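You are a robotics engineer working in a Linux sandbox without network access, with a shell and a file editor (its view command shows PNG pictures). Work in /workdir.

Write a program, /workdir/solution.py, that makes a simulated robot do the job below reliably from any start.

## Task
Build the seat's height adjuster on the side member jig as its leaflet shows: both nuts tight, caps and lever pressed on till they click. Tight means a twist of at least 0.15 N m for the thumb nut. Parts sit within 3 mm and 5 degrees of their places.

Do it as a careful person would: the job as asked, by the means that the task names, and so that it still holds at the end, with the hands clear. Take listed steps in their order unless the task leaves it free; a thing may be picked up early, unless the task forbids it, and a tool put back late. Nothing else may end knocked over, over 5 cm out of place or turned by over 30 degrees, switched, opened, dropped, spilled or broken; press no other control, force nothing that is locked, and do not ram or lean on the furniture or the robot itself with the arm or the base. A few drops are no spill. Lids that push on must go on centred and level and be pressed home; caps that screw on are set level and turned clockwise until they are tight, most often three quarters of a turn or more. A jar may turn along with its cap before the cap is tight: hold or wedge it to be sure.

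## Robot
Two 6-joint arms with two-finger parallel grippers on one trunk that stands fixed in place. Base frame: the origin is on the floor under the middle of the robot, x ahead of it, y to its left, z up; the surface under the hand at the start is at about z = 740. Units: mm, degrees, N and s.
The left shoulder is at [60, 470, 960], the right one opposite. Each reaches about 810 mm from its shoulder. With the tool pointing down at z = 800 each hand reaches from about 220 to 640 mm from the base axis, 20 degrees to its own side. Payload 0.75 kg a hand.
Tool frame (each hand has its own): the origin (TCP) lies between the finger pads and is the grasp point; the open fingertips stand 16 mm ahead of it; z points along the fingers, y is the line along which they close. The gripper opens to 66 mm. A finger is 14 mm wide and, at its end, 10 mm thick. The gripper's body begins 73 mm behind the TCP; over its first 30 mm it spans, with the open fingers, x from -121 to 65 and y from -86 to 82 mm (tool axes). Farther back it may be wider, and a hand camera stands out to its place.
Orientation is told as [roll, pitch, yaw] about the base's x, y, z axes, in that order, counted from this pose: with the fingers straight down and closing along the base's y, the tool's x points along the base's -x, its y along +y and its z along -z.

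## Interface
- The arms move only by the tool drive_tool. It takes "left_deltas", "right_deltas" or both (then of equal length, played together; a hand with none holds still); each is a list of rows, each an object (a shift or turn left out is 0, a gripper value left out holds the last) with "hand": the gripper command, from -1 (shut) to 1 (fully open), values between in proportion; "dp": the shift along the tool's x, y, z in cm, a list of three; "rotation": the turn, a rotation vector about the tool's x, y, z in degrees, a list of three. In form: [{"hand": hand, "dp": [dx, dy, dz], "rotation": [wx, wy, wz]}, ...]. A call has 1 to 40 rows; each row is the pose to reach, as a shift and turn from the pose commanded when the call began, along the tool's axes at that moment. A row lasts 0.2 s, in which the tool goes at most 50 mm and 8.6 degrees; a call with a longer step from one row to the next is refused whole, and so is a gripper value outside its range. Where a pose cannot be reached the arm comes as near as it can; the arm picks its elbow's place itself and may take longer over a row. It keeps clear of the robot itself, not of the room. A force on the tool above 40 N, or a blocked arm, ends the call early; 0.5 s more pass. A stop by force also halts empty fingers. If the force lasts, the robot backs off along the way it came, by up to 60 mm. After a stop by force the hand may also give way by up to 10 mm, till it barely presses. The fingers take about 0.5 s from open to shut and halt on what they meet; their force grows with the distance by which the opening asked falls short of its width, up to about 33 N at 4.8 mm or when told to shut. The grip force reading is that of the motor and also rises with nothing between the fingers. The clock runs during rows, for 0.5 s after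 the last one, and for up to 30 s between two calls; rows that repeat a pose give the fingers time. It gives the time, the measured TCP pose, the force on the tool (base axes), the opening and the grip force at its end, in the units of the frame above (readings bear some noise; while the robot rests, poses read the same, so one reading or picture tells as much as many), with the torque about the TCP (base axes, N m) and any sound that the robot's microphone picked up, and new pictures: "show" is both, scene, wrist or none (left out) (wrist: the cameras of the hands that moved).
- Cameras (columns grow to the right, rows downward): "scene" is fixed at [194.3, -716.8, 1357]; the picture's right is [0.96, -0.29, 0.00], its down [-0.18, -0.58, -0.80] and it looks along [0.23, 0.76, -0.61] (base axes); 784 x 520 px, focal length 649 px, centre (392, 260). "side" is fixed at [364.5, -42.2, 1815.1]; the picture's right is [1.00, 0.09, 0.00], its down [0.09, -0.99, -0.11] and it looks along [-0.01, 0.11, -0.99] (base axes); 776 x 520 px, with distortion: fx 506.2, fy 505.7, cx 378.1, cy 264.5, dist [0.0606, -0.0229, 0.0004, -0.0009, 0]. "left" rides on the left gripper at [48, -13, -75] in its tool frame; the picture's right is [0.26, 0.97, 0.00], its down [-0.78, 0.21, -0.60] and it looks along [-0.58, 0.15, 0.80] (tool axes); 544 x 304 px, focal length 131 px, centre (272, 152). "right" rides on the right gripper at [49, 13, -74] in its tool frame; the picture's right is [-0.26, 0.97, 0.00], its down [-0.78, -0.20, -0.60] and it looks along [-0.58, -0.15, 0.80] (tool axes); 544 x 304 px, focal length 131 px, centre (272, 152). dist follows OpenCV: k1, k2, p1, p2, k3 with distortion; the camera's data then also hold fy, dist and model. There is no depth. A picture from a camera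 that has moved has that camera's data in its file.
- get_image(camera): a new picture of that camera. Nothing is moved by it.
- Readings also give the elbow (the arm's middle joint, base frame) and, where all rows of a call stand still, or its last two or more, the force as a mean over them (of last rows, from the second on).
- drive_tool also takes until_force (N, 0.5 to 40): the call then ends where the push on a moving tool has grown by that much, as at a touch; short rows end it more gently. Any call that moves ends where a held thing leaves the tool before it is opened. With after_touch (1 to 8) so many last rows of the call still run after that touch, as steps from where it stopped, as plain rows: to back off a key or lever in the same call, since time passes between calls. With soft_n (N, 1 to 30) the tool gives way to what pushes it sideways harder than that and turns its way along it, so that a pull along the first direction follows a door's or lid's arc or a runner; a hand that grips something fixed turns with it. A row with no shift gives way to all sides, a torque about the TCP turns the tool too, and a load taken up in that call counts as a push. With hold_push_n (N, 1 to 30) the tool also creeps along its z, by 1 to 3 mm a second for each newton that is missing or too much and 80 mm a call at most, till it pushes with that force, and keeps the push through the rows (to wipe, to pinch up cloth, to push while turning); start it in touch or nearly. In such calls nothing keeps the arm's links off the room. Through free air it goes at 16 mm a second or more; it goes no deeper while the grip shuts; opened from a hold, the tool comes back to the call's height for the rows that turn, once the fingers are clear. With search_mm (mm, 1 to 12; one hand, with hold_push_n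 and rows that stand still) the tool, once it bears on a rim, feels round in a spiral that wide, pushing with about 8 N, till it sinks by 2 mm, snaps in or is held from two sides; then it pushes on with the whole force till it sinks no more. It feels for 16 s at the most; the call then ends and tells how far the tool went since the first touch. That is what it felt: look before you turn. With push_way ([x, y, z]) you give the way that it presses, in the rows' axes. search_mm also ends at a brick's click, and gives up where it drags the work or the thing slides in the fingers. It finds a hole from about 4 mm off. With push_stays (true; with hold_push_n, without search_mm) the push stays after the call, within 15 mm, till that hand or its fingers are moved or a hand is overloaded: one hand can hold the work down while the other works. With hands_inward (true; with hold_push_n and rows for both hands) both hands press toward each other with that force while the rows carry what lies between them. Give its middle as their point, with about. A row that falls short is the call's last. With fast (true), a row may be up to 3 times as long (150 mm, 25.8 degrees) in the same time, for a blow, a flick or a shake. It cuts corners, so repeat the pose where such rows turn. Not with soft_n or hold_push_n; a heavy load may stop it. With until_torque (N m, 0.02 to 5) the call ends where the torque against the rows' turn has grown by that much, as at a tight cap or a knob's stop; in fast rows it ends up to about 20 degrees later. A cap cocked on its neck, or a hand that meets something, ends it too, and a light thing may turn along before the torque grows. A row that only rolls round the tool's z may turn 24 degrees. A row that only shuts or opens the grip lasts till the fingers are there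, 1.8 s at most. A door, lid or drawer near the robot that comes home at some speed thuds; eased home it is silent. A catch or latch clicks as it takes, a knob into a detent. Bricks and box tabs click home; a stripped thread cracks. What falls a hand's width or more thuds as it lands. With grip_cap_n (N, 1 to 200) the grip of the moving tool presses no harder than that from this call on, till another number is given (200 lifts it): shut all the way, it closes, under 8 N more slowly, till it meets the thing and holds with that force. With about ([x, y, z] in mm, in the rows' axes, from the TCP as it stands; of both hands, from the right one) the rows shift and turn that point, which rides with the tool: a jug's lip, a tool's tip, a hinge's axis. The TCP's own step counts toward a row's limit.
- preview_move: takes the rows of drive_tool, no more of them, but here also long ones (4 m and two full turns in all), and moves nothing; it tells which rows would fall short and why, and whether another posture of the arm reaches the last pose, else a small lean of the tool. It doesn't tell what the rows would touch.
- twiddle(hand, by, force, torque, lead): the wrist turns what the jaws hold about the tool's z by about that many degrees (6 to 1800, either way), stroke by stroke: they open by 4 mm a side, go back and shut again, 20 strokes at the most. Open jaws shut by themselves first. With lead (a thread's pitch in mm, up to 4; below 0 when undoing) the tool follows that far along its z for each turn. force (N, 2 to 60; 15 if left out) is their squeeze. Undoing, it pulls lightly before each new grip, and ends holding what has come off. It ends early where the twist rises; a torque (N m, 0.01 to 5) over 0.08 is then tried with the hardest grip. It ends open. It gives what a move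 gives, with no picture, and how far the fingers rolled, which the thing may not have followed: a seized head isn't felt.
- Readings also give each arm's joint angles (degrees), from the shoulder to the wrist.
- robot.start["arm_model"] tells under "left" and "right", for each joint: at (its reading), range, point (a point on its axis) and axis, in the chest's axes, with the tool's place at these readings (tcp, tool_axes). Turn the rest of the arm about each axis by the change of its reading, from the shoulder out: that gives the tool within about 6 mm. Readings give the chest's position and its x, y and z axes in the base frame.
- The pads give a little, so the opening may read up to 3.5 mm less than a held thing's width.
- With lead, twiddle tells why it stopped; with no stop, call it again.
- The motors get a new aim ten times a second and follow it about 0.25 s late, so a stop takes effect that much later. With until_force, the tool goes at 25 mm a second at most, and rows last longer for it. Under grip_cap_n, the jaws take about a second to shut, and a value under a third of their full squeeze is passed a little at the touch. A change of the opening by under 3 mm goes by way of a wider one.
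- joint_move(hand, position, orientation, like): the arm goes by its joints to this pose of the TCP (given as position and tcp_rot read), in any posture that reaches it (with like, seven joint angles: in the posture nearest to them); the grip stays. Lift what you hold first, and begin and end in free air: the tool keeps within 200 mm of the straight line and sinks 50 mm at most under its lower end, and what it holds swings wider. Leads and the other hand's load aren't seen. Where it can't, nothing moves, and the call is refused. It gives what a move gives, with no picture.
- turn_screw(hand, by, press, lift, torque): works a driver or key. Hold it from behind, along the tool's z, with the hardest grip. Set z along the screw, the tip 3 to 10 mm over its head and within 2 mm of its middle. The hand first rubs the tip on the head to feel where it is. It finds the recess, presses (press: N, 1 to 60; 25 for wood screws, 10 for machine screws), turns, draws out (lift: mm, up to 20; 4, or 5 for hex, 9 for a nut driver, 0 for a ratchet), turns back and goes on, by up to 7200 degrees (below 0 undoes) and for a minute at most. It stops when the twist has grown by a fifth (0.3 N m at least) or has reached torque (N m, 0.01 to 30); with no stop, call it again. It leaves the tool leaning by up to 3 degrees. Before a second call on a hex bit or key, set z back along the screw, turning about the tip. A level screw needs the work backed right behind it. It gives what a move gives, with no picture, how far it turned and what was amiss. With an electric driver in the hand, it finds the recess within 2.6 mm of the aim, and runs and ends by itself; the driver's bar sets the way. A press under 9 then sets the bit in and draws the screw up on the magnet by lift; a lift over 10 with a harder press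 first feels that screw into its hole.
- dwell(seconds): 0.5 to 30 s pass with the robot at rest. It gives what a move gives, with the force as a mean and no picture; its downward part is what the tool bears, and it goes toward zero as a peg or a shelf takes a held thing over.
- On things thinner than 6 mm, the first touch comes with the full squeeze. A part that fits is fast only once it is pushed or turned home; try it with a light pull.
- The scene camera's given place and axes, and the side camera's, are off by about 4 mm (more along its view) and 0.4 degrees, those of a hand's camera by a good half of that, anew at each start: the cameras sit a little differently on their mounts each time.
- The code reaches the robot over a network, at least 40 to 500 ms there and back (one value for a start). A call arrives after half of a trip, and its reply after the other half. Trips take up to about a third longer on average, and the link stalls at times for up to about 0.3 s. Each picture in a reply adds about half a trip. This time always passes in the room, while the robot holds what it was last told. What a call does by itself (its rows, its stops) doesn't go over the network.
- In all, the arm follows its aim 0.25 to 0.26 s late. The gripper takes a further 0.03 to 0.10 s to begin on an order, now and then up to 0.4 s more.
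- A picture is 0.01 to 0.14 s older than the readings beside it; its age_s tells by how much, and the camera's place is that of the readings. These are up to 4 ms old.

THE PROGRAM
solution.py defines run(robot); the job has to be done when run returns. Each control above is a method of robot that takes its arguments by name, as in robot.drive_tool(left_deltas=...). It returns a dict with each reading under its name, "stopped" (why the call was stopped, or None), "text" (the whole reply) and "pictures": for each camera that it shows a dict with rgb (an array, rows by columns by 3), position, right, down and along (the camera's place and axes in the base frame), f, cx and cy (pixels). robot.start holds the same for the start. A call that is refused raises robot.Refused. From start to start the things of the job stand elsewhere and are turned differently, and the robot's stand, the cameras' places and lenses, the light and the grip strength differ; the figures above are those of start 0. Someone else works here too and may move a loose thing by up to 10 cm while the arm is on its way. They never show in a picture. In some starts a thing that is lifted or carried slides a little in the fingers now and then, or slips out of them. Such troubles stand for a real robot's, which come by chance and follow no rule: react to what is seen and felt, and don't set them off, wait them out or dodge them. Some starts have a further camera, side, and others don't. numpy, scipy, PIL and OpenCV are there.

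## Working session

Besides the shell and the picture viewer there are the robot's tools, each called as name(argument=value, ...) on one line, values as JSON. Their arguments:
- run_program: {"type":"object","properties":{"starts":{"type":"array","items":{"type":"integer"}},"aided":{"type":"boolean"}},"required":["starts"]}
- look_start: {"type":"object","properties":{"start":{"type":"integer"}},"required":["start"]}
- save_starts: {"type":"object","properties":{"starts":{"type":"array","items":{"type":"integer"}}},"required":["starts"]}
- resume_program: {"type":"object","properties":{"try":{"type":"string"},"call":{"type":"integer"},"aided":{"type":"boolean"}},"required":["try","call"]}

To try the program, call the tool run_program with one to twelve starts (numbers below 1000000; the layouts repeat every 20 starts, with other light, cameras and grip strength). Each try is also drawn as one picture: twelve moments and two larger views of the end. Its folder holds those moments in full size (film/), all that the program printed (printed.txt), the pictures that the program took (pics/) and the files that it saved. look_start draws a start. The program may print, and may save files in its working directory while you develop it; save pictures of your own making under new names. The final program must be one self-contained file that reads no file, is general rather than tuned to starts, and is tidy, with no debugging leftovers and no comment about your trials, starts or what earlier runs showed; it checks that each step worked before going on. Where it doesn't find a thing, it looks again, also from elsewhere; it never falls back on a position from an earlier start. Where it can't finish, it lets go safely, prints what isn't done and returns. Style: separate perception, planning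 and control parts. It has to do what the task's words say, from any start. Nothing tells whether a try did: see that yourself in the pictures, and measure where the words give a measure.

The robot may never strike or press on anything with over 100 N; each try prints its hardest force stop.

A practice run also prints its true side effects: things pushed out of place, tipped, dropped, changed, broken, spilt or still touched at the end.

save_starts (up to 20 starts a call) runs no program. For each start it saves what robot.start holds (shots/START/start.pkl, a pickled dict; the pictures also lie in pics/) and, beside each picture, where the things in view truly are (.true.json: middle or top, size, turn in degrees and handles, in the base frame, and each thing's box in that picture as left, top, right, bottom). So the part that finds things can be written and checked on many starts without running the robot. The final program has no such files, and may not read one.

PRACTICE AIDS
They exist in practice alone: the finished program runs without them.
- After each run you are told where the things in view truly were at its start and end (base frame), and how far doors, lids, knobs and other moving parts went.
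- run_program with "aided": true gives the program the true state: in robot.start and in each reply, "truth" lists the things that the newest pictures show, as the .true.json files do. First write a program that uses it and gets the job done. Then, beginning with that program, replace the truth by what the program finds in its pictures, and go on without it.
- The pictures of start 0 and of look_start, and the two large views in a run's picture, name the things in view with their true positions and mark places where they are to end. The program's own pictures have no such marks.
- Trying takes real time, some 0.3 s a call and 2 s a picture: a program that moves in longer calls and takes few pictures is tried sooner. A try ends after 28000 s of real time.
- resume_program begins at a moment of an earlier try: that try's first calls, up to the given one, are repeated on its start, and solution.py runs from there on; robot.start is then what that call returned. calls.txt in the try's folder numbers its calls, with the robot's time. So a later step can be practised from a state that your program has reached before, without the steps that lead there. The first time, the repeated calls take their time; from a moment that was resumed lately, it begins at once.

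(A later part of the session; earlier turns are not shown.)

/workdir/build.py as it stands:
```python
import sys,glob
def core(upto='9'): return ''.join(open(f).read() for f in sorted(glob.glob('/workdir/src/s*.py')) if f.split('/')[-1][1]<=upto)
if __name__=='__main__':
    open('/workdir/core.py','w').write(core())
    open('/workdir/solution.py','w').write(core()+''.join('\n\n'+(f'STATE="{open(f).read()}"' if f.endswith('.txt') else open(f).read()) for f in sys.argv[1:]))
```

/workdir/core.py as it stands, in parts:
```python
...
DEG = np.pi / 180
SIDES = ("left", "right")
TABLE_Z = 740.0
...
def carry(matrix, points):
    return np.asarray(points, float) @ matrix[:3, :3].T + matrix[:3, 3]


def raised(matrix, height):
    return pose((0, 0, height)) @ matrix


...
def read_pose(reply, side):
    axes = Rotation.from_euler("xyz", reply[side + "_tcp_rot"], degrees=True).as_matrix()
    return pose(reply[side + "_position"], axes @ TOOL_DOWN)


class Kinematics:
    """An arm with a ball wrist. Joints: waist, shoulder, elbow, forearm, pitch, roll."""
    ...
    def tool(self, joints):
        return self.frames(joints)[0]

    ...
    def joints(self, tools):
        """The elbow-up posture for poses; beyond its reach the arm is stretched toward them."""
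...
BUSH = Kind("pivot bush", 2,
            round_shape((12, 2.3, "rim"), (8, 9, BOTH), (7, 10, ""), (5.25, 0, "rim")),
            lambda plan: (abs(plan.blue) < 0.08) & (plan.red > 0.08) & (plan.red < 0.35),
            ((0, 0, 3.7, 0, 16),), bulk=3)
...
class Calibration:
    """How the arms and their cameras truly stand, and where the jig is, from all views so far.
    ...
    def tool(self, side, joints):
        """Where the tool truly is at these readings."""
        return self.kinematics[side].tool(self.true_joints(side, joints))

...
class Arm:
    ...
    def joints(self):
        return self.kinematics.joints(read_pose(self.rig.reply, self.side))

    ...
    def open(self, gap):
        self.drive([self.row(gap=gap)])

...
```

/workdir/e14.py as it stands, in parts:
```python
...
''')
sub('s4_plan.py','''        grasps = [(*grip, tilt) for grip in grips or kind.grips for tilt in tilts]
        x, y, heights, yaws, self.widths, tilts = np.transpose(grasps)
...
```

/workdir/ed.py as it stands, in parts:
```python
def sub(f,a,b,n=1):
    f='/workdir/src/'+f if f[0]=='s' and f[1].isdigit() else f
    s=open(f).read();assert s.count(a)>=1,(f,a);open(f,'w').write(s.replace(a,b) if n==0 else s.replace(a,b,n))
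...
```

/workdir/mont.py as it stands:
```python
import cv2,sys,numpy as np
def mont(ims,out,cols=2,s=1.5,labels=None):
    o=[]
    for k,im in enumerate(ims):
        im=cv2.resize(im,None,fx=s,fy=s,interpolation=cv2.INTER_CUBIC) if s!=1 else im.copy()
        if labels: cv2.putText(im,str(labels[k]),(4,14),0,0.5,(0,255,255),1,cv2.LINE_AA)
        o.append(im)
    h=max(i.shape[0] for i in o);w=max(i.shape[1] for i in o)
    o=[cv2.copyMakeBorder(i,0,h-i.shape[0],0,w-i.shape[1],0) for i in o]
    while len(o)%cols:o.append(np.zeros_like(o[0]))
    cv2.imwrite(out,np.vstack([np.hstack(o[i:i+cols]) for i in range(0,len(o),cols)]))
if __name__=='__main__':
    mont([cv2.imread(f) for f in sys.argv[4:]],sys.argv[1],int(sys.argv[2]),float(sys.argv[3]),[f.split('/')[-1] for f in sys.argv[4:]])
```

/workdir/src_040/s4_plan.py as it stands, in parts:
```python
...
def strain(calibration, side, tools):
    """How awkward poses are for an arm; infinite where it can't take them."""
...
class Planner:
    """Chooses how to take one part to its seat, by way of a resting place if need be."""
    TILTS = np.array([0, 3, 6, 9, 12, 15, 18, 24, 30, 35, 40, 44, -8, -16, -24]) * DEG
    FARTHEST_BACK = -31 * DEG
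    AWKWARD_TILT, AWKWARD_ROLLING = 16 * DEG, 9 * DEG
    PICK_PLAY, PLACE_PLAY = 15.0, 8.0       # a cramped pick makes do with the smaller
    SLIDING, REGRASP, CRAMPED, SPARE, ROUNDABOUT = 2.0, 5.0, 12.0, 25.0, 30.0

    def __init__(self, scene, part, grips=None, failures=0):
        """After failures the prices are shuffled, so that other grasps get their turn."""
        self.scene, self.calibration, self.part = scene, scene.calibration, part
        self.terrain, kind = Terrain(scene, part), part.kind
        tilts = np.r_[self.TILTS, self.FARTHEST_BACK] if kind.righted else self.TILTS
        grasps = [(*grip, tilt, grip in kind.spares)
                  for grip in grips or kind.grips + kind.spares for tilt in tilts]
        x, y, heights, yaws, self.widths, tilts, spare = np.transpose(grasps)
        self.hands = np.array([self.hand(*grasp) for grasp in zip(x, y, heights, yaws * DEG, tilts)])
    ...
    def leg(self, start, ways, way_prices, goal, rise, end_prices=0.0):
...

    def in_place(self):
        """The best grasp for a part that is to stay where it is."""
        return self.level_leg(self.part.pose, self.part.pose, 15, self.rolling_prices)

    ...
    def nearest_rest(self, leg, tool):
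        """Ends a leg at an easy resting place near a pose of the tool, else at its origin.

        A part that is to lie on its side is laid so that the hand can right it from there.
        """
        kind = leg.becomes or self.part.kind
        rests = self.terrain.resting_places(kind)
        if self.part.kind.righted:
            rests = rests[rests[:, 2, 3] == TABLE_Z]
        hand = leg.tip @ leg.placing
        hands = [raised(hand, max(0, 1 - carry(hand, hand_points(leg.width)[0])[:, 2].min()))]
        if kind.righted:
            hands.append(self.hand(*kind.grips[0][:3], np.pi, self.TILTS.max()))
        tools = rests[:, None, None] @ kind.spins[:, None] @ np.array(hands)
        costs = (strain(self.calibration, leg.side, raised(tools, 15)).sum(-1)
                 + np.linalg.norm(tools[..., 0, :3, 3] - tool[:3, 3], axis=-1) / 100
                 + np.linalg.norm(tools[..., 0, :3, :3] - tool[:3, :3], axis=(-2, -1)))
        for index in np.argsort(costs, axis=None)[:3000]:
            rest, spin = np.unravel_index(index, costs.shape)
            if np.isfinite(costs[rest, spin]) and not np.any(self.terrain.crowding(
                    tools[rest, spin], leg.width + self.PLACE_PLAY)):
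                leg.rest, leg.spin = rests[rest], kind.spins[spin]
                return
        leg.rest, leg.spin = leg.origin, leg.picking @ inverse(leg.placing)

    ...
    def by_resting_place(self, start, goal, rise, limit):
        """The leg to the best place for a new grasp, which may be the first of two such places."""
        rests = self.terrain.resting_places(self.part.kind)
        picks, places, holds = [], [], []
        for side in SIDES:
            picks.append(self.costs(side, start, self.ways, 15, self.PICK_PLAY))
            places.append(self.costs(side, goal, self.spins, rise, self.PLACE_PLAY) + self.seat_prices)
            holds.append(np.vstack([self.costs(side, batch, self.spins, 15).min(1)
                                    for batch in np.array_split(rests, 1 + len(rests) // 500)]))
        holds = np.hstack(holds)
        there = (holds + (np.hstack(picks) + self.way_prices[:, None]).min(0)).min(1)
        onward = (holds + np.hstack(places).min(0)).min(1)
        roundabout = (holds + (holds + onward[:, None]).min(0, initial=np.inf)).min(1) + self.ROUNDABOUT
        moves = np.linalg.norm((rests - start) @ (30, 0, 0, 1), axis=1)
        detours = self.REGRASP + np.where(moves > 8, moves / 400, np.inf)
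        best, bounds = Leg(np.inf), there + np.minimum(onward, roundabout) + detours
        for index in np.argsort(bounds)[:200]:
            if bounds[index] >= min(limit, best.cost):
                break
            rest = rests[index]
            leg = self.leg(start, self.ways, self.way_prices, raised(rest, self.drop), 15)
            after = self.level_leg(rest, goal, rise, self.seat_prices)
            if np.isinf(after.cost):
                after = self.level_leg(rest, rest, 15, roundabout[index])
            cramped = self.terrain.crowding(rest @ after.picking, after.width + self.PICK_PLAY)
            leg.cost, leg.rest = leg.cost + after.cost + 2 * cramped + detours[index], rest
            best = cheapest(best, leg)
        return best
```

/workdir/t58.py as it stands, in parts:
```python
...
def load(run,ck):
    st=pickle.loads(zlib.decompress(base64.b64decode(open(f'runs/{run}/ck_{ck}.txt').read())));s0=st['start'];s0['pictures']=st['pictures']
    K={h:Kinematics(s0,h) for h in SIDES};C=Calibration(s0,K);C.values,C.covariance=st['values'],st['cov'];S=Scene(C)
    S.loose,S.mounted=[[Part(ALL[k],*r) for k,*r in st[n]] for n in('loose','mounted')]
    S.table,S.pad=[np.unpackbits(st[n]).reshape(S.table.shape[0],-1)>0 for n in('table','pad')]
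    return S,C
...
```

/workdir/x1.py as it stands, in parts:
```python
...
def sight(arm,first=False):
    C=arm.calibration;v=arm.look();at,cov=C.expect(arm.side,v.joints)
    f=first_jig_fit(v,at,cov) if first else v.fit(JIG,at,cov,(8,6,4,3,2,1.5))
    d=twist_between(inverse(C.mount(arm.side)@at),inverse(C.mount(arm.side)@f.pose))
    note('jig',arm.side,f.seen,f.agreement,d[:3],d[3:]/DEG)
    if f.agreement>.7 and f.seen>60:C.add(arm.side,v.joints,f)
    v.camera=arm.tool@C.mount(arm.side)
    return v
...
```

View /workdir/v/a.png

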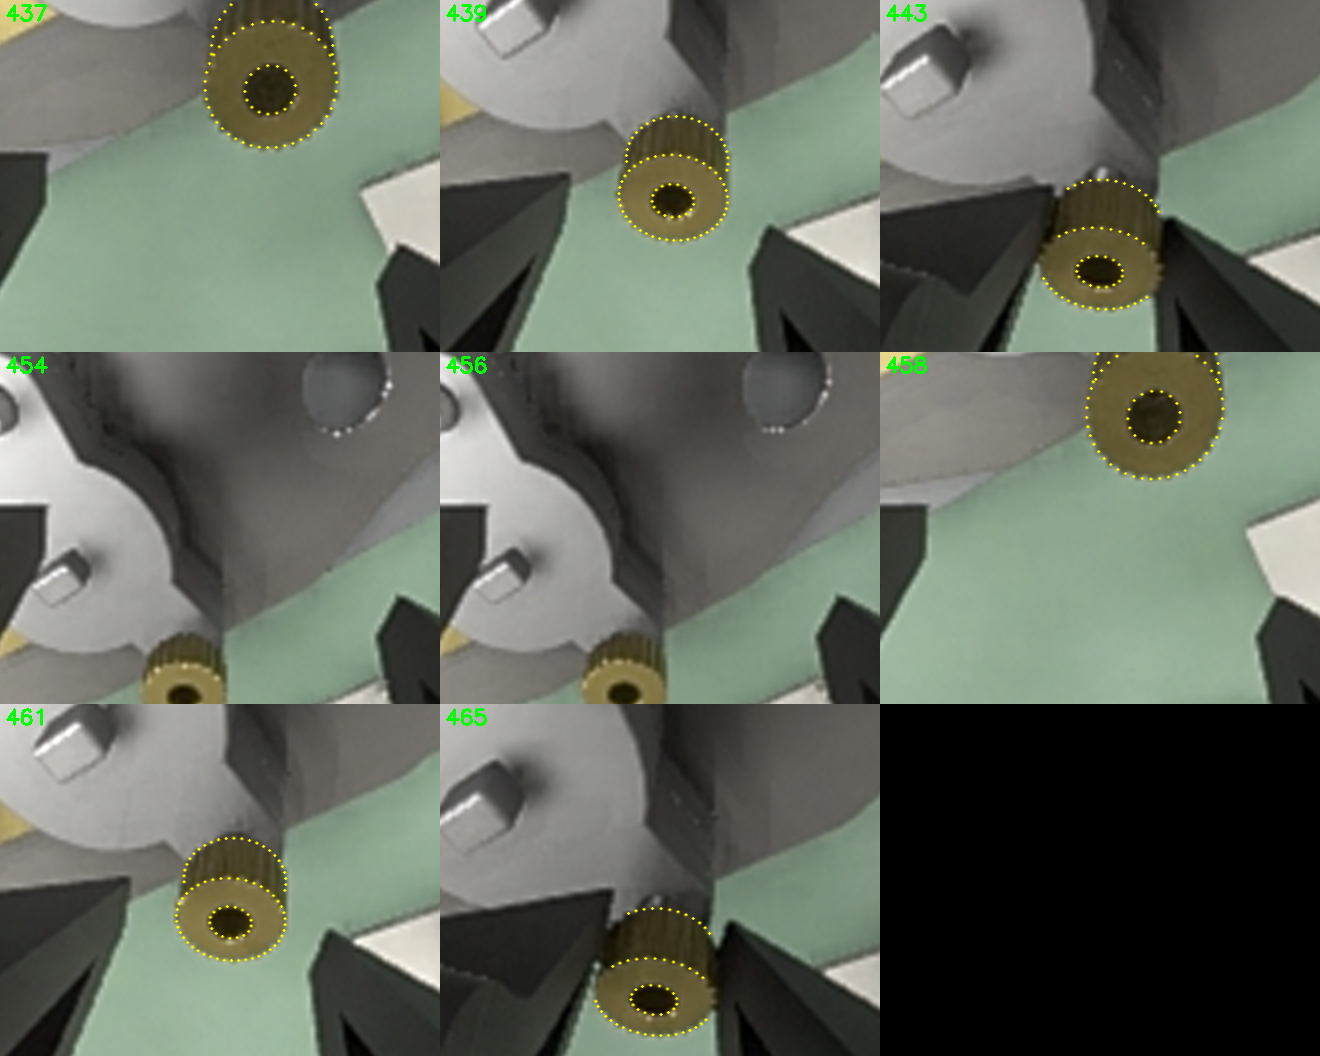

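```bash
cd /workdir; cat > t81.py <<'E'
from dv import *
import glob,re
rows=[]
for r in sorted(sum([glob.glob(f'runs/{n}_*') for n in sys.argv[1:]],[])):
    try: d=pickle.load(open(r+'/log.pkl','rb'))
    except Exception: continue
    st=d['start'];K={h:Kinematics(st,h) for h in SIDES};C=Calibration(st,K);C.values=d['values'];L=d['log']
    seq=[];
    for line in open(r+'/notes.txt'):
        w=line.split()
        if w[1]=='span':
            if seq: rows.append((r,slant,seq))
            seq=[];slant=float(w[6])
        if w[1]=='return':
            i=int(w[0]);z=float(re.findall(r'[-\d.]+',line.split('[')[1])[2])
            def h(e):
                side=e['args'].get('hand') or ('left' if 'left_deltas' in e['args'] else 'right');return carry(C.tool(side,K[side].joints(read_pose(e['reply'],side))),(3,0,17.5))[2]
            seq.append((float(w[2]),h(L[i-2])-h(L[i-1])+z,z))
    if seq: rows.append((r,slant,seq))
for r,slant,seq in sorted(rows,key=lambda x:-x[1])[:22]:
    print(r[5:],slant,'dip %.1f'%(20*np.sin(slant*DEG)),' '.join('%d:%.0f/%.0f'%s for s in seq[:14]))
E
python3 t81.py 039 041 037; grep -h "TROUBLE" runs/03[4-9]*/notes.txt runs/041*/notes.txt | grep -o "at [0-9]* N" | sort | uniq -c
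```

```text
037_start435 17.56 dip 6.0 30:3/4 30:7/8
037_start434 17.11 dip 5.9 90:7/9 90:11/9 90:10/11 90:10/10 90:7/9 90:12/12 90:12/12 90:12/11 90:12/10 90:10/11 57:12/9 30:10/9 30:9/9 30:9/9
041_start514 16.52 dip 5.7 90:7/8 90:8/6 90:8/11 90:10/10 90:11/12 90:10/10 90:12/14 90:13/12 90:12/12 73:12/10 30:11/11 30:9/10 30:9/9 30:9/8
037_start435 16.06 dip 5.5 150:11/10 150:9/10 150:10/11 150:11/13 150:12/11 150:11/13 47:12/15
037_start421 15.93 dip 5.5 150:12/12 150:11/11 150:11/10 150:10/10 150:10/9 150:10/10 50:11/10 30:10/10 30:9/9 30:8/8 30:9/8
041_start515 15.8 dip 5.4 150:12/15 150:13/11 150:9/8 150:9/12 150:10/8 150:7/13 47:12/11 30:11/11 30:7/10 30:10/9
037_start418 15.43 dip 5.3 150:11/9 150:11/11 150:11/11 150:11/11 150:11/11 150:11/12 50:12/10 30:11/11 30:10/10 30:9/8 30:7/9
041_start518 15.2 dip 5.2 150:10/7 150:10/13 150:12/9 150:9/7 150:11/10 150:10/13 47:11/9 30:9/9 30:9/7 30:8/10
041_start516 15.15 dip 5.2 150:13/11 150:14/10 150:9/12 150:11/9 150:11/12 150:11/9 47:13/13 30:10/9 30:9/10 30:9/8 30:8/8
037_start426 13.04 dip 4.5 150:10/12 150:13/11 150:11/10 150:9/8 150:7/11 150:10/7 47:8/9 30:10/7 30:7/8 30:7/8
039_start503 12.73 dip 4.4 150:10/11 150:12/10 150:11/10 150:8/8 150:8/9 150:10/8 47:9/9 30:9/9 30:8/7 30:7/7 30:7/7
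041_start527 12.32 dip 4.3 150:8/8 150:10/10 150:11/10 150:10/9 150:9/8 150:9/9 47:9/8 30:8/8 30:8/8 30:7/7 30:7/7
039_start501 11.98 dip 4.2 150:10/10 150:9/10 150:10/9 150:10/8 150:8/9 150:9/7 50:9/8 30:8/8 30:8/7 30:7/7 30:7/7
037_start427 11.96 dip 4.1 150:10/9 150:11/11 150:11/10 150:10/9 150:9/8 150:10/8 47:9/9 30:9/8 30:7/7 30:7/7 30:7/7
039_start511 11.95 dip 4.1 150:9/10 150:11/9 150:10/10 150:10/10 150:10/10 150:10/9 51:10/9 30:9/8 30:7/7 30:7/6 30:6/7
039_start507 11.64 dip 4.0 150:10/10 150:11/11 150:11/10 150:10/8 150:8/8 150:9/8 47:10/9 30:9/8 30:7/7 30:7/7 30:7/7
039_start506 11.55 dip 4.0 150:11/12 150:13/12 150:13/12 150:12/10 150:9/9 150:9/10 47:9/8 30:8/7 30:7/8 30:6/6
041_start522 11.42 dip 4.0 150:12/12 150:13/14 150:12/10 150:11/11 150:9/8 150:8/10 47:9/8 30:8/8 30:8/6 30:5/6
041_start513 11.19 dip 3.9 150:12/13 150:13/10 150:8/9 150:7/8 150:9/10 150:8/10 48:9/10 30:9/8 30:7/8 30:7/7 30:7/7
041_start523 10.55 dip 3.7 150:11/12 150:11/11 150:11/5 150:7/8 150:8/7 150:8/7 47:8/8 30:8/7 30:6/8 30:7/5 30:5/7
041_start514 9.85 dip 3.4 150:8/8 150:10/12 150:11/9 150:8/10 150:9/8 150:8/8 47:7/8 30:8/7 30:6/8 30:7/7
037_start418 9.54 dip 3.3 150:10/11 150:12/12 150:12/11 150:11/9 150:8/7 150:8/8 50:8/7 30:7/7 30:6/6 30:6/5 30:6/6
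     17 at 40 N
      2 at 47 N
      1 at 64 N
```

```bash
cd /workdir; cat t10.py; grep -h " cost " runs/039*/notes.txt runs/041*/notes.txt | grep " 766\. *\]" | cut -d' ' -f2-3 | sort | uniq -c;  grep -h " cost " runs/039*/notes.txt runs/041*/notes.txt | grep -c "True \["; cat src/s3_find.py
```

```text
from dv import *
import time
from lay import truth
J=pickle.load(open('jigs.pkl','rb'))
KN={k.name:k for k in KINDS}
def mypose(t):
    F=level_pose(*t['centre'][:2],t['foot_top_z'][0],t['yaw']*DEG)
    return F@{'toothed link':level_pose(9.5,17,0),'ratchet unit':level_pose(0,0,0,np.pi/2),'height lever':level_pose(54.5,0,0,np.pi)}.get(t['name'],np.eye(4)) if KN[t['name']].period else level_pose(*F[:3,3])
def link(a,b,z): return level_pose(*(np.add(a,b)/2),z,np.arctan2(b[1]-a[1],b[0]-a[0]))
SEATS=[(BUSH,level_pose(*p,26),20) for p in(REAR_PIN,FRONT_PIN)]+[(TOOTHED_LINK,link(REAR_PIN,REAR_RAIL_PIN,28.3),18),(FRONT_LINK,link(FRONT_PIN,FRONT_RAIL_PIN,28.3),18)]+[(CAP,level_pose(*p,36),10) for p in(REAR_PIN,FRONT_PIN,REAR_RAIL_PIN,FRONT_RAIL_PIN)]+[(RATCHET,level_pose(30,-18,26),40)]+[(NUT,level_pose(*p,55),11) for p in STUDS]+[(LEVER,level_pose(30,-18,55,np.pi/2),12),(HUB_CAP,level_pose(30,-18,66),5)]
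def tl(T): return int(round(np.degrees(np.arccos(-T[2,2]))))
if __name__=='__main__':
  for s in map(int,sys.argv[1:]) if sys.argv[1:] else range(20):
    st=shot(s);K={h:Kinematics(st,h) for h in SIDES};C=Calibration(st,K);C.values[-4:-2]=J[s][:2];S=Scene(C);t0=time.time()
    for t in truth(s):
        if t['name'] in KN: S.loose.append(Part(KN[t['name']],mypose(t)))
    x,y=np.moveaxis(S.places,2,0);S.table=(x>232)&(y<J[s][1]+450)&~((x>J[s][0]+285)&(abs(y-J[s][1]-60)<230))
    for p in S.loose:
        if p.kind.stored:S.table&=~(abs(S.local(p.pose)-(0,-8))<(90,45)).all(2)
    out=[];q5=180
    for k,seat,rise in SEATS:
        goal=C.jig@seat;cands=[p for p in S.loose if p.kind is k]
        if not cands: out.append('?');continue
        p=min(cands,key=lambda p:np.linalg.norm(p.middle-goal[:3,3]));o=''
        for n in range(3):
            leg=Planner(S,p).first_leg(goal,rise+5)
            if not np.isfinite(leg.cost): o+='FAIL';S.vacate(p);break
            a=p.pose@leg.picking;dest=(goal if leg.rest is None else leg.rest)@leg.spin;b=dest@leg.placing;k_=K[leg.side]
            q=np.array(sweep(k_,*[k_.joints(within_reach(k_,raised(T,TRAVEL_Z-z))) for T,z in((a,p.pose[2,3]),(b,dest[2,3]))],30))/DEG;q5=min(q5,q[:,4].min())
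            if abs(np.diff(q,axis=0)).max(initial=0)>12:o+='JUMP';print(q)
            o+=f'{leg.side[0]}{tl(a)}'+(f'/{tl(b)}' if tl(a)!=tl(b) else'')+('' if leg.rest is None else 'm' if dest[2,3]>750 else 't');S.vacate(p);p.pose=dest
            if leg.rest is None:break
            S.loose.append(p)
        p.pose=goal;S.mounted.append(p);out.append(k.name[:2]+':'+o)
    print(s,int(J[s][1]),*out,'q5 %d %.0fs'%(q5,time.time()-t0),flush=True)
      4 bush on
      6 cap on
      1 front link
      5 lever left
      9 nut on
      1 ratchet unit
      9 toothed link
63


# ======================================================================================
# Perception: finding things by colour
# ======================================================================================

class Plan:
    """A picture's colours as seen from straight above, true to scale at one height."""

    def __init__(self, view, height, area, cell):
        x0, x1, y0, y1 = area
        self.cell = cell
        x, y = np.meshgrid(np.arange(x0, x1, cell), np.arange(y0, y1, cell))
        self.places = np.dstack([x, y])
        points = np.dstack([x, y, 0 * x + height])
        rays = points - view.camera[:3, 3]
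        self.slant = np.linalg.norm(rays[..., :2], axis=2) / -rays[..., 2]
        points = carry(inverse(view.camera), points)
        self.valid = view.shows(points)
        self.shade, self.red, self.blue = np.moveaxis(view.colours_at(view.pixels(points)), 2, 0)
        self.table = np.hypot(self.red, self.blue) < 0.09

    def stamp(self, outlines, yaw, radius):
        """A square mask with the turned outlines filled in."""
        half = int(radius / self.cell)
        mask = np.zeros((2 * half + 1, 2 * half + 1), np.float32)
        for outline in outlines:
            cells = outline @ turn((0, 0, yaw))[:2, :2].T / self.cell + half
            cv2.fillPoly(mask, [np.round(cells * 16).astype(np.int32)], 1.0, shift=4)
        return mask

    def grown(self, mask, margin):
        size = 2 * round(margin / self.cell) + 1
        return cv2.dilate(mask, cv2.getStructuringElement(cv2.MORPH_ELLIPSE, (size, size)))

    def vote(self, evidence, stamp):
        """For each place of the stamp, the share of it that agrees less the share that does not."""
        signed = np.where(self.valid, 2 * evidence.astype(np.float32) - 1, 0).astype(np.float32)
        return cv2.filter2D(signed, -1, stamp / abs(stamp).sum(), borderType=cv2.BORDER_CONSTANT)


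def jig_guesses(view):
    """Likely poses of the jig: a grey plate on the green table, with a dark rail."""
    plan = Plan(view, TABLE_Z + BASE_TOP, (220, 580, -420, 420), 3.0)
    guesses = []
    for yaw in np.arange(-9, 10, 3) * DEG:
        plate = plan.stamp([box(-88, 88, -148, 148)], yaw, 210)
        border = plan.stamp([box(-104, 104, -168, 168)], yaw, 210) - plate
        rail = plan.stamp([box(-78, -54, -140, 140)], yaw, 210)
        score = (plan.vote(~plan.table, plate) + plan.vote(plan.table, border)
                 + 0.5 * plan.vote(plan.shade < -0.45, rail))
        best = np.unravel_index(score.argmax(), score.shape)
        guesses.append((score[best], level_pose(*plan.places[best], TABLE_Z, yaw)))
    return [guess for _, guess in sorted(guesses, key=lambda pair: -pair[0])]


def first_jig_fit(view, expected, covariance):
    """The best fit of the jig where the camera's place is only roughly known."""
    best = Fit(expected)
    for guess in jig_guesses(view)[:4]:
        for height in (0, -12, 12):
            first = inverse(view.camera) @ raised(guess, height)
            fit = view.fit(JIG, first, covariance, (12, 10, 8, 5, 3, 2, 1.5))
            if fit.agreement * fit.seen > best.agreement * best.seen:
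                best = fit
            if best.agreement > 0.88 and best.seen > 350:
                return best
    return best


def part_guesses(view, kind, foot):
    """Poses at which a patch of a part's colour has its outline, each with a score up to 1."""
    shape, (x, y, _) = kind.shape, view.camera[:3, 3]
    area = (max(215, x - 330), min(720, x + 330), y - 330, y + 330)
    plan = Plan(view, foot + kind.bulk, area, 3.0 if kind.period else 2.0)
    evidence, outlines = kind.colour(plan), [each - shape.middle for each in shape.outlines]
    yaws, scores = np.arange(0, kind.period or 0.1, 10 * DEG), []
    for yaw in yaws:
        body = plan.stamp(outlines, yaw, shape.radius + 14)
        border = plan.grown(body, 10) - plan.grown(body, 3)
        scores.append(plan.vote(evidence, body / body.sum() - border / border.sum()))
    around = plan.stamp([disc(0, 0, 36)], 0, 38) - plan.stamp([disc(0, 0, 22)], 0, 38)
    bare = plan.vote(plan.table, around)
    plausible = bare > -0.45 if foot == TABLE_Z else bare < 0.2 * (foot != TABLE_Z + kind.stored)
    score, guesses = np.max(scores, axis=0) * (plausible & (plan.slant < 1.8)), []
    while score.max() > 0.45 and len(guesses) < kind.count + 2:
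        best = np.unravel_index(score.argmax(), score.shape)
        yaw = yaws[np.argmax([each[best] for each in scores])]
        at = level_pose(*plan.places[best], foot, yaw) @ level_pose(*-shape.middle, 0)
        guesses.append((score[best], at))
        score[np.linalg.norm(plan.places - plan.places[best], axis=2) < 20] = 0
    return guesses


def outline_guess(view, kind, foot):
    """The level pose at which a part's rim best follows the edges in a view, whatever its colour."""
    shape, (x, y, _) = kind.shape, view.camera[:3, 3]
    rim = np.median(shape.heights[shape.heights > 0])
    plan = Plan(view, foot + rim, (x - 200, x + 200, y - 200, y + 200), 2.0)
    slopes = sum((cv2.Sobel(layer, -1, 1, 0) + 1j * cv2.Sobel(layer, -1, 0, 1)) ** 2
                 for layer in (plan.shade, plan.red, plan.blue))
    edges = slopes / (abs(slopes) + 0.1) * (plan.valid & (plan.slant < 1.8))
    points = (shape.points[:, :2] - shape.middle) @ (1, 1j)
    normals, on_rim = shape.directions[:, :2] @ (1j, -1), shape.points[:, 2] > rim / 2
    half, best = int(shape.radius / plan.cell) + 3, (-np.inf, None)
    for yaw in np.arange(0, kind.period, 6 * DEG):
        stamp = np.zeros((2 * half + 1, 2 * half + 1), complex)
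        cells = np.round(points[on_rim] * np.exp(1j * yaw) / plan.cell) + half + half * 1j
        stamp[cells.imag.astype(int), cells.real.astype(int)] = (normals[on_rim] * np.exp(1j * yaw)) ** 2
        score = sum(cv2.filter2D(side(edges).astype(np.float32), -1, side(stamp).astype(np.float32),
                                 borderType=cv2.BORDER_CONSTANT) for side in (np.real, np.imag))
        if score.max() > best[0]:
            best = score.max(), level_pose(*plan.places.reshape(-1, 2)[score.argmax()], foot, yaw)
    return best[1] @ level_pose(*-shape.middle, 0)


@dataclass(eq=False)
class Part:
    """A part as last seen: its pose, the weight of the evidence, and the pose's covariance."""
    kind: Kind
    pose: np.ndarray
    weight: float = 1.0
    doubt: np.ndarray = field(default_factory=lambda: np.zeros((6, 6)))
    agreement: float = 0.0      # of its edges with the last view of it

    @property
    def middle(self):
        return carry(self.pose, np.r_[self.kind.shape.middle, 0])

    def loosen(self, shift, angle):
        """Allows for its having moved by so many mm and degrees."""
        turning = np.ones(3) * angle * (1, 1, 1 if self.kind.period else 0.001)
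        self.doubt = self.doubt + spread(shift, turning)

    def turn_by(self, step):
        """Moves it by a pose that is given in its own frame."""
        into = adjoint(inverse(step))
        self.pose, self.doubt = self.pose @ step, into @ self.doubt @ into.T

    def overlaps(self, other):
        return np.linalg.norm(self.middle - other.middle) < 18 or any(
            b.kind.shape.height_at(carry(inverse(b.pose) @ a.pose, a.kind.shape.points)).mean() > 1
            for a, b in ((self, other), (other, self)))

    def fit(self, view, others, reaches=(4, 3, 2, 1.5)):
        """What a view makes of it: the edges' agreement, the share in sight, pose and doubt.

        Its apparent size tells little of its distance, so that is allowed to err.
        """
        shape, into = self.kind.shape, inverse(view.camera)
        at, others = into @ self.pose, [(other, into @ place) for other, place in others]
        sight = np.r_[at[:3, 3] @ at[:3, :3], 0, 0, 0] * (0.003 + 0.12 / shape.radius)
        total = self.doubt + np.outer(sight, sight)
        fit = (view.brass if self.kind is LYING_NUT else view).fit(shape, at, total, reaches, others)
        share = self.doubt @ np.linalg.inv(total)
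        gained = total - np.linalg.inv(np.linalg.inv(total) + fit.information)
        return (fit.agreement, fit.seen / shape.showing,
                twisted(self.pose, share @ twist_between(at, fit.pose)),
                self.doubt - share @ gained @ share.T)

    def coloured(self, view):
        """The share of its outline's inside that has its colour in a view."""
        x, y, z = self.middle
        plan = Plan(view, z + self.kind.bulk, (x - 80, x + 80, y - 80, y + 80), 2.0)
        local = (plan.places - self.pose[:2, 3]) @ self.pose[:2, :2]
        inside = plan.valid & (self.kind.shape.height_at(local) > 0)
        return (self.kind.colour(plan) & inside).sum() / max(1, inside.sum())

    def shows_bore(self, view):
        """Whether a nut's bore is darker than the face round it, where this pose puts them."""
        rings = [np.insert(np.vstack([disc(0, 0, radius) for radius in radii]), 2, 16, axis=1)
                 for radii in ((1, 2.5), (5.6, 6.6))]
        points = carry(inverse(view.camera) @ self.pose @ self.kind.shape.stance, rings)
        bore, face = view.colours_at(view.pixels(points)) @ (1, 1, 0)
        return np.percentile(face, 10) - np.percentile(bore, 90) > 0.06


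def detect(view, kind, foot, others):
    """The parts of a kind that stand at one height."""
    found, eye = [], view.camera[:3, 3]
    for score, guess in part_guesses(view, kind, foot):
        part = Part(kind, guess)
        part.loosen((4, 4, 0.6), (0.1, 0.1, 5))
        agreement, in_sight, part.pose, _ = part.fit(view, others)
        part.weight = score * agreement ** 2 * min(1, 250 / np.linalg.norm(part.middle - eye))
        if part.weight > 0.2 and in_sight > 0.35:
            found.append(part)
    return found


class Scene:
    """What lies where: the loose parts, the mounted ones, and where bare table was seen."""
    AREA, CELL = (180, 800, -720, 600), 2.0

    def __init__(self, calibration):
        self.calibration = calibration
        self.loose, self.mounted = [], []
        x0, x1, y0, y1 = self.AREA
        self.places = np.dstack(np.meshgrid(np.arange(x0, x1, self.CELL),
                                            np.arange(y0, y1, self.CELL)))
        self.table = np.zeros(self.places.shape[:2], bool)
        self.pad = self.table.copy()

    def things(self, without=None):
        return [(JIG, self.calibration.jig)] + [
            (part.kind.shape, part.pose) for part in self.loose + self.mounted if part is not without]

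    def loose_of(self, kind):
        return [part for part in self.loose if part.kind.name == kind.name]

    def local(self, at):
        """The map's cells in the frame of a level pose."""
        return (self.places - at[:2, 3]) @ at[:2, :2]

    def track(self, part, view, reaches=(4, 3, 2, 1.5)):
        """Refines a part's pose; tells whether the view shows it there."""
        part.loosen(0.3, 0.1)
        part.agreement, in_sight, at, doubt = part.fit(view, self.things(part), reaches)
        if part.agreement > 0.45 and in_sight > 0.12:
            part.pose, part.doubt = at, doubt
            return True
        return False

    def best_fit(self, kind, guesses, view, shift, angle, favour=0.0, reaches=(4, 3, 2, 1.5)):
        """The part that fits a view best near one of these poses; the first may be favoured."""
        parts = [Part(kind, guess) for guess in guesses]
        for part in parts:
            part.loosen(shift, angle)
            agreement, in_sight, part.pose, part.doubt = part.fit(view, self.things(), reaches)
            part.agreement = agreement * (in_sight > 0.12)
        return max(parts, key=lambda part: part.agreement + favour * (part is parts[0]))

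    def support(self, part, views, reaches):
        """Fits a part to several views in turn; tells how much of its outline they bear out."""
        agreements, shares = [], []
        for view in views:
            part.loosen(0.5, 0.3)
            agreement, in_sight, at, doubt = part.fit(view, self.things(), reaches)
            if agreement > 0.45 and in_sight > 0.12:
                part.pose, part.doubt = at, doubt
            agreements.append(agreement)
            shares.append(in_sight)
        sunk = carry(part.pose, part.kind.shape.points)[:, 2].min() < TABLE_Z - 8
        part.agreement = 0.0 if sunk else np.dot(agreements, shares) / max(sum(shares), 0.6)
        return (part.agreement - 0.4) * sum(shares)

    def locate(self, kind, views):
        """Finds a large part by several views together: it may lie askew on or against things."""
        middle, candidates = pose(np.r_[kind.shape.middle, 0]), self.loose_of(kind)
        self.loose = [part for part in self.loose if part not in candidates]
        slopes = [middle @ pose(axes=turn((x * DEG, y * DEG, 0))) @ inverse(middle)
                  for x, y in product((0, -22, 22), (0, -14, 14))]
        for view, foot in product(views, TABLE_Z + np.array([0, 13, MEMBER_TOP, 50])):
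            by_colour = [guess for _, guess in part_guesses(view, kind, foot)[:1]]
            for guess in by_colour + [outline_guess(view, kind, foot)]:
                parts = [Part(kind, guess @ slope) for slope in slopes]
                for part in parts:
                    part.loosen(5, 8)
                merits = [self.support(part, [view], (10, 8, 6, 4, 3, 2, 1.5)) for part in parts]
                candidates += [parts[index] for index in np.argsort(merits)[-2:]]
        for reaches, count in (((8, 5, 3, 2, 1.5), 5), ((4, 3, 2, 1.5), 3), ((3, 2, 1.5), 1)):
            for part in candidates:
                part.loosen(1.5, 2)
            merits = [self.support(part, views, reaches) for part in candidates]
            candidates = [candidates[index] for index in np.argsort(merits)[-count:]]
        for part in candidates:
            note('   located', kind.name, len(views), part.agreement, part.middle, part.pose[2, :2] / DEG)
            if part.agreement > 0.68:
                part.weight = 1.0
                self.admit(part)

    def best_posture(self, kind, at, view, postures):
        """The part that fits a view best about a pose. A nut may have toppled: its bore tells how."""
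        doubt = (3, 3, 0.4), (0.1, 0.1, 10)
        if kind not in postures:
            return self.best_fit(kind, [at], view, *doubt)
        parts = [self.best_fit(each, [at @ spin], view, *doubt)
                 for each in postures[kind] for spin in NUT.spins[::2 if each.period else 24]]

        def score(part):
            bore = 0 if part.kind is LYING_NUT else 0.2 if part.shows_bore(view) else -0.4
            return part.agreement + bore + 0.04 * (part.kind is kind)

        note('   postures', *[max(score(part) for part in parts if part.kind is each) for each in postures[kind]])
        return max(parts, key=score)

    def refit(self, part, view, postures):
        """Takes a loose part's pose afresh from a view; gives the part, or None if it isn't there."""
        self.loose.remove(part)
        part.loosen((2, 2, 0.3), (0.1, 0.1, 2))
        if part.kind.large:     # its size tells its height
            part.loosen((0, 0, 1.2), (0.6, 0.6, 0))
        there = self.track(part, view)
        if part.kind in postures and part.pose[2, 3] < TABLE_Z + PIN_TOP:
            best = self.best_posture(part.kind, part.pose, view, postures)
            if best.agreement > 0.48 and (best.kind is not part.kind or best.kind.period or not there):
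                part, there = best, True
        if not there or part.kind.large and part.weight < 1 and part.agreement < 0.7:
            return None
        self.loose.append(part)
        return part

    def jig_as_seen(self, view, *held):
        """The jig's pose for the arm in the posture of this view."""
        into = inverse(view.camera)
        others = self.things()[1:] + [(part.kind.shape, part.pose) for part in held]
        expected, covariance = self.calibration.expect(view.side, view.joints)
        fit = view.fit(JIG, expected, 4 * covariance,
                       others=[(shape, into @ at) for shape, at in others])
        note('   jig', fit.seen, fit.agreement, (view.camera @ fit.pose - self.calibration.jig)[:3, 3])
        return view.camera @ fit.pose if fit.agreement > 0.6 else self.calibration.jig

    def review(self, part, view):
        """Doubts a part whose edges a near view does not show; forgets it if its colour is gone too."""
        ray = part.middle - view.camera[:3, 3]
        if np.linalg.norm(ray) > 340 or np.hypot(*ray[:2]) > -1.2 * ray[2]:
            return
        trial = Part(part.kind, part.pose)
        trial.loosen((2.5, 2.5, 0.6), (0.1, 0.1, 2))
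        agreement, in_sight, _, _ = trial.fit(view, self.things(part))
        if in_sight > 0.5 and agreement < 0.45:
            part.weight = min(part.weight, 0.15)
            note('   review', part.kind.name, agreement, part.coloured(view))
            if part.coloured(view) < 0.5:
                self.loose.remove(part)

    def update(self, view):
        """Takes in all that a view shows of the table."""
        plan = Plan(view, TABLE_Z, self.AREA, self.CELL)
        table = (plan.valid & plan.table & (plan.slant < 2.2)).astype(np.uint8)
        self.table |= cv2.morphologyEx(table, cv2.MORPH_OPEN, np.ones((3, 3))) > 0
        for part in list(self.loose):
            self.review(part, view)
        jig = [(JIG, self.calibration.jig)]
        for kind in KINDS:
            for height in {0, kind.stored}:
                for part in detect(view, kind, TABLE_Z + height, jig):
                    if not JIG.height_at(carry(inverse(self.calibration.jig), part.middle)):
                        self.admit(part)

    def comb(self, kind, views):
        """Looks harder for a small part: it may have toppled, or lie on the jig."""
        levels = TABLE_Z + np.array([0, BASE_TOP, MEMBER_TOP, LINK_TOP, RATCHET_TOP])
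        for view, foot in product(views, levels):
            for _, guess in part_guesses(view, kind, foot):
                if (np.linalg.norm(guess[:3, 3] - view.camera[:3, 3]) < 260
                        and abs(self.level_under(Part(kind, guess)) - foot) < 3):
                    part = self.best_posture(kind, guess, view, FROM_ABOVE)
                    part.weight = 0.5 * part.agreement
                    if part.agreement > (0.7 if foot == TABLE_Z else 0.78):
                        self.admit(part)

    def level_under(self, part):
        """How high the known things stand under a part."""
        points = (carry(part.pose, part.kind.shape.points) * 2 + part.middle) / 3
        tops = [np.where(own > 0, own + at[2, 3], TABLE_Z) for shape, at in self.things()
                for own in [shape.height_at(carry(inverse(at), points))]]
        return np.percentile(np.max(tops, axis=0), 70)

    def admit(self, new):
        """Keeps the best supported parts that can lie side by side."""
        rivals = [part for part in self.loose if part.overlaps(new)]
        if any(part.weight >= new.weight for part in rivals):
            return
        self.loose = [part for part in self.loose if part not in rivals] + [new]
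        alike = self.loose_of(new.kind)
        mounted = sum(part.kind.name == new.kind.name for part in self.mounted)
        if len(alike) + mounted > new.kind.count:
            self.loose.remove(min(alike, key=lambda part: part.weight))

    def vacate(self, part):
        """Notes what a part leaves behind when it is lifted: bare table, or its pad."""
        self.loose.remove(part)
        self.table, self.pad = self.ground([part])

    def ground(self, parts):
        """The cells of the table and of the links' pad, with those under these parts."""
        table, pad = self.table.copy(), self.pad.copy()
        for part in parts:
            local, height = self.local(part.pose), part.pose[2, 3] - TABLE_Z
            if height < 5:
                under = (part.kind.shape.height_at(local) > 0).astype(np.uint8)
                table |= cv2.dilate(under, np.ones((7, 7))) > 0
            elif part.kind.stored and height < part.kind.stored + 5:
                pad |= (abs(local) < (105, 68)).all(2)
        return table, pad
```

```bash
cd /workdir; cat > e23.py <<'E'
from ed import *
sub('s4_plan.py','''    SLIDING, REGRASP, CRAMPED, SPARE, ROUNDABOUT = 2.0, 5.0, 12.0, 25.0, 30.0
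''','''    SLIDING, REGRASP, CRAMPED, SPARE, ROUNDABOUT = 2.0, 5.0, 12.0, 25.0, 30.0
    LEDGE = 8.0     # a small part that comes off the jig's top may get under the side member
''')
sub('s4_plan.py','''        detours = self.REGRASP + np.where(moves > 8, moves / 400, np.inf)
''','''        detours = self.REGRASP + np.where(moves > 8, moves / 400, np.inf) + self.ledge_prices(rests)
''')
sub('s4_plan.py','''    def in_place(self):''','''    def ledge_prices(self, rests):
        return self.LEDGE * (rests[:, 2, 3] > TABLE_Z) * (not self.part.kind.large)

    def in_place(self):''')
sub('s4_plan.py','''        costs = (strain(self.calibration, leg.side, raised(tools, 15)).sum(-1)
''','''        costs = (strain(self.calibration, leg.side, raised(tools, 15)).sum(-1)
                 + self.ledge_prices(rests)[:, None]
''')
E
python3 e23.py; python3 -c "import dv"; sed 's/^if __name__==.__main__.:/Planner.LEDGE=0\nif 1:/' t10.py > t10b.py; (python3 t10b.py > t10b.out &  python3 t10.py > t10.out; wait); paste -d'\n' t10b.out t10.out | sed 's/ to:[^ ]* fr:[^ ]*//; s/ ra:[^ ]*//; s/ q5.*//'
```

```text
0 56 pi:l15 pi:l0 re:l15 re:l8 re:l12 re:l8 th:r0ml6 th:r9 he:r15tr24 hu:r18
0 56 pi:l15 pi:l0 re:l15 re:l8 re:l12 re:l8 th:r18 th:r9 he:r15tr24 hu:r18
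1 118 pi:l12 pi:l0 re:l12 re:l0 re:l3 re:l0 th:l12 th:r0tl0 he:r0tl6 hu:l18
1 118 pi:l12 pi:l0 re:l12 re:l0 re:l3 re:l0 th:l12 th:r0tl0 he:r0tl6 hu:l18
2 59 pi:l15 pi:l16 re:r6 re:l0 re:l12 re:l0 th:r0ml6 th:r12 he:r30 hu:r18
2 59 pi:l15 pi:l16 re:r6 re:l0 re:l12 re:l0 th:r24 th:r12 he:r30 hu:r18
3 -35 pi:l0tr0 pi:l3 re:l0tr0 re:l3 re:l0tr0 re:l0 th:r9 th:r3 he:r18 hu:r9
3 -35 pi:l0tr0 pi:l3 re:l0tr0 re:l3 re:l0tr0 re:l0 th:r9 th:r3 he:r18 hu:r9
4 -187 pi:r0 pi:l30 re:r12 re:l30 re:r18 re:l24 th:r0 th:r0 he:r0 hu:r0
4 -187 pi:r0 pi:l30 re:r12 re:l30 re:r18 re:l24 th:r0 th:r0 he:r0 hu:r0
5 55 pi:l15 pi:l0 re:l15 re:l0 re:l12 re:l0 th:l6 th:r9 he:r24 hu:r18
5 55 pi:l15 pi:l0 re:l15 re:l0 re:l12 re:l0 th:l6 th:r9 he:r24 hu:r18
6 58 pi:l15 pi:l0 re:l15 re:l0 re:l12 re:l0 th:r3ml6 th:r12 he:r6ml0 hu:r18
6 58 pi:l15 pi:l0 re:l15 re:l0 re:l12 re:l0 th:r24 th:r12 he:r6ml0 hu:r18
7 112 pi:l12 pi:l0 re:l12 re:l0 re:l6 re:l0 th:l12 th:r0tl0 he:r30tl0 hu:r0tl3
7 112 pi:l12 pi:l0 re:l12 re:l0 re:l6 re:l0 th:l12 th:r0tl0 he:r30tl0 hu:r0tl3
8 54 pi:r6 pi:l0 re:l15 re:l0 re:l12 re:l8 th:r0ml6 th:r9 he:r24 hu:r18
8 54 pi:r6 pi:l0 re:l15 re:l0 re:l12 re:l8 th:r18 th:r9 he:r24 hu:r18
9 -131 pi:r8 pi:l15 re:r8 re:l15 re:l3mr0 re:l9 th:r0 th:r8 he:r0 hu:r0
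9 -131 pi:r8 pi:l15 re:r8 re:l15 re:l0tr6 re:l9 th:r0 th:r8 he:r0 hu:r0
10 -39 pi:l0mr0 pi:l0 re:l0mr0 re:l0 re:l30 re:l0 th:r6 th:r0 he:r12 hu:r3
10 -39 pi:l30 pi:l0 re:l35 re:l0 re:l30 re:l0 th:r6 th:r0 he:r12 hu:r3
11 116 pi:l12 pi:l0 re:l12 re:l0 re:l3 re:l0 th:l12 th:r0tl0 he:r18tl0 hu:l30
11 116 pi:l12 pi:l0 re:l12 re:l0 re:l3 re:l0 th:l12 th:r0tl0 he:r18tl0 hu:l30
12 -140 pi:r8 pi:l15 re:r12 re:r9 re:r24 re:l9 th:r3 th:r0 he:r0 hu:r8
12 -140 pi:r8 pi:l15 re:r12 re:r9 re:r24 re:l9 th:r3 th:r0 he:r0 hu:r8
13 68 pi:l12 pi:l8 re:l15 re:l0 re:l9 re:l0 th:r12ml3 th:r12 he:r6ml8 hu:r18
13 68 pi:l12 pi:l8 re:l15 re:l0 re:l9 re:l0 th:r24 th:r12 he:r6ml8 hu:r18
14 15 pi:l0tr6 pi:l3 re:r6 re:l0 re:l24 re:l0 th:r18 th:r9 he:r0tl12 hu:r18
14 15 pi:l0tr6 pi:l3 re:r6 re:l0 re:l24 re:l0 th:r18 th:r9 he:r0tl12 hu:r18
15 14 pi:l30 pi:l0 re:l30 re:l0 re:l24 re:l0 th:r18 th:r9 he:r0tl12 hu:r18
15 14 pi:l30 pi:l0 re:l30 re:l0 re:l24 re:l0 th:r18 th:r9 he:r0tl12 hu:r18
16 11 pi:l30 pi:l0 re:l30 re:l0 re:l24 re:l0 th:l15 th:r9 he:r24 hu:r18
16 11 pi:l30 pi:l0 re:l30 re:l0 re:l24 re:l0 th:l15 th:r9 he:r24 hu:r18
17 -139 pi:r24 pi:l15 re:r24 re:l18 re:l3mr0 re:l12 th:r3 th:r0 he:r0 hu:r8
17 -139 pi:r24 pi:l15 re:r24 re:l18 re:l0tr6 re:l12 th:r3 th:r0 he:r0 hu:r8
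18 5 pi:l30 pi:l0 re:r12 re:l0 re:r9 re:l0 th:r15 th:r30 he:r24 hu:r15
18 5 pi:l30 pi:l0 re:r12 re:l0 re:r9 re:l0 th:r15 th:r30 he:r24 hu:r15
19 -36 pi:l0mr0 pi:l0 re:l8mr0 re:l0 re:l30 re:l0 th:r6 th:r3 he:r8 hu:r3
19 -36 pi:l30 pi:l0 re:l35 re:l0 re:l30 re:l0 th:r6 th:r3 he:r8 hu:r3
```

```bash
cd /workdir; cat > e24.py <<'E'
from ed import *
sub('s4_plan.py','''    LEDGE = 8.0     # a small part that comes off the jig's top may get under the side member
''','')
sub('s4_plan.py','''        return self.LEDGE * (rests[:, 2, 3] > TABLE_Z) * (not self.part.kind.large)
''','''        """A small part that comes off the jig's top gets into its gaps, a bush even out of sight."""
        kind = self.part.kind
        return (rests[:, 2, 3] > TABLE_Z) * (0 if kind.large else 8 if kind is BUSH else 1.5)
''')
E
python3 e24.py; sh nt.sh 041_start523 170 | grep -B3 -A3 "not where"; python3 t17.py 'runs/041*' | head -40; for s in 514 515 516; do sh nt.sh 041_start$s 170 | grep -B4 -A6 "left the tool"; done
```

```text
581 SEATED lever False 0.68 [ 0.39 -0.83 0.66] 1.34 959.4
581 hub cap right cost 1.2 tilt 9.0 False [ 366.62 -309.08 739.82] w 26.0 False 
583 review hub cap 0.42 0.97
583 TROUBLE the hub cap is not where it was 966.8
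587 hub cap right cost 1.2 tilt 9.0 False [ 365.42 -309.41 739.82] w 26.0 False 
589 review hub cap 0.4 0.99
589 TROUBLE the hub cap is not where it was 979.1
593 hub cap right cost 1.29 tilt 9.0 False [ 365.52 -309.68 739.81] w 26.0 False 
601 route [ 365. -310. 30.] [ 410. -199. 44.] [ 423. -156. 69.] [ 437. -101. 91.] [446. -58. 94.]
604 miss [-2.26 1.48 9.68 -1.45 1.3 0.02] held [ 0.87 -0.08 23.37]
041_start514 58 drive ['stopped in row 7 (left hand): the held thing left the tool']
041_start514 450 drive ['stopped in row 11 (left hand): the force on the tool passed its limit at 64 N (the readings are from after the stop)']
041_start515 118 drive ['stopped in row 11 (left hand): the held thing left the tool']
041_start515 618 drive ['stopped in row 4 (right hand): the held thing left the tool']
041_start516 128 drive ['stopped in row 18 (left hand): the held thing left the tool']
041_start522 544 drive ['stopped in row 4 (right hand): the held thing left the tool']
041_start527 278 drive ['stopped in row 8 (left hand): the force on the tool passed its limit at 40 N (the readings are from after the stop)']
53 bush at [-0.03 -0.27 4.45]
54 half shut [-0.61 0.98 2.28] 21.2
55 flange [-0.26 0.98 -0.02] 21.2 [-0.7 1. 3.8]
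57 route [348. 224. 30.] [416. 188. 37.] [424. 181. 45.] [451. 151. 65.] [473. 112. 65.] [483. 83. 47.] [489. 26. 85.] [481. -20. 85.] [457. -68. 67.] [452. -75. 69.]
58 TROUBLE the left arm was stopped: the held thing left the tool 134.7
63 SEATED bush on the rear pivot True 0.52 [ 0.7 -0.24 1.33] 1.13 146.6
65 SEATED bush on the rear pivot True 0.51 [1.2 0.21 1.24] 0.9 148.6
67 bush on the rear pivot left cost 5.7 tilt 30.0 False [372.2 226.23 740.05] w 16.0 False 
74 bush at [-0.33 -0.45 4.66]
75 half shut [ 1.12 -1.78 3.65] 22.5
76 flange [-0.14 -0.74 -0.92] 22.1 [-6.1 6.5 3.1]
96 review front link 0.37 0.77
107 slid [ 0.25 0.1 -0.14 -0.14 -0.39 0.37] [ 11.9 -10.4 -6.4]
109 toothed link left cost 20.42 tilt 40.0 True [571.14 48.1 751.84] w 22.0 False 
117 route [584. 60. 29.] [534. 0. 82.] [483. -57. 81.]
118 TROUBLE the left arm was stopped: the held thing left the tool 239.5
132 located toothed link 5 0.89 [559.13 39.56 751. ] [0.89 7.26]
132 toothed link left cost 19.03 tilt 35.0 True [559.13 39.56 751. ] w 22.0 False 
141 route [574. 51. 43.] [536. 4. 85.] [483. -56. 80.]
147 toothed link right cost 2.78 tilt 9.0 False [464.93 -64.38 766. ] w 22.0 False 
168 route [483. -51. 82.] [446. -69. 81.] [422. -84. 65.]
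170 miss [ 2.22 1.51 23.57 0.05 0.1 -0.21] held [22.16 0.09 16.55]
102 down [ 0.24 -0.15 -0.3 ] [ 3.7 -1.5 10.8] False
105 SEATED bush on the front pivot False 0.92 [ 0.01 -0.06 0.19] 0.22 203.2
105 toothed link left cost 21.49 tilt 40.0 True [591.77 90.26 751.98] w 22.0 False 
127 route [611. 99. 29.] [566. 47. 35.] [521. -5. 83.] [477. -56. 83.]
128 TROUBLE the left arm was stopped: the held thing left the tool 248.9
142 located toothed link 5 0.93 [454.63 -52.09 765.49] [-0.15 2.55]
142 toothed link right cost 1.63 tilt 12.0 False [454.63 -52.09 765.49] w 22.0 False 
162 route [473. -43. 80.] [437. -65. 80.] [417. -83. 64.]
164 miss [ 2. -0.06 24.52 -1.24 -0.38 0.15] held [22.36 0.03 14.09]
170 entry [-0.25 -0.36 18.75]
171 miss [ 0.45 0.39 18.77 0.33 -0.26 -0.09] held [22.39 -0.05 14.1 ]
```

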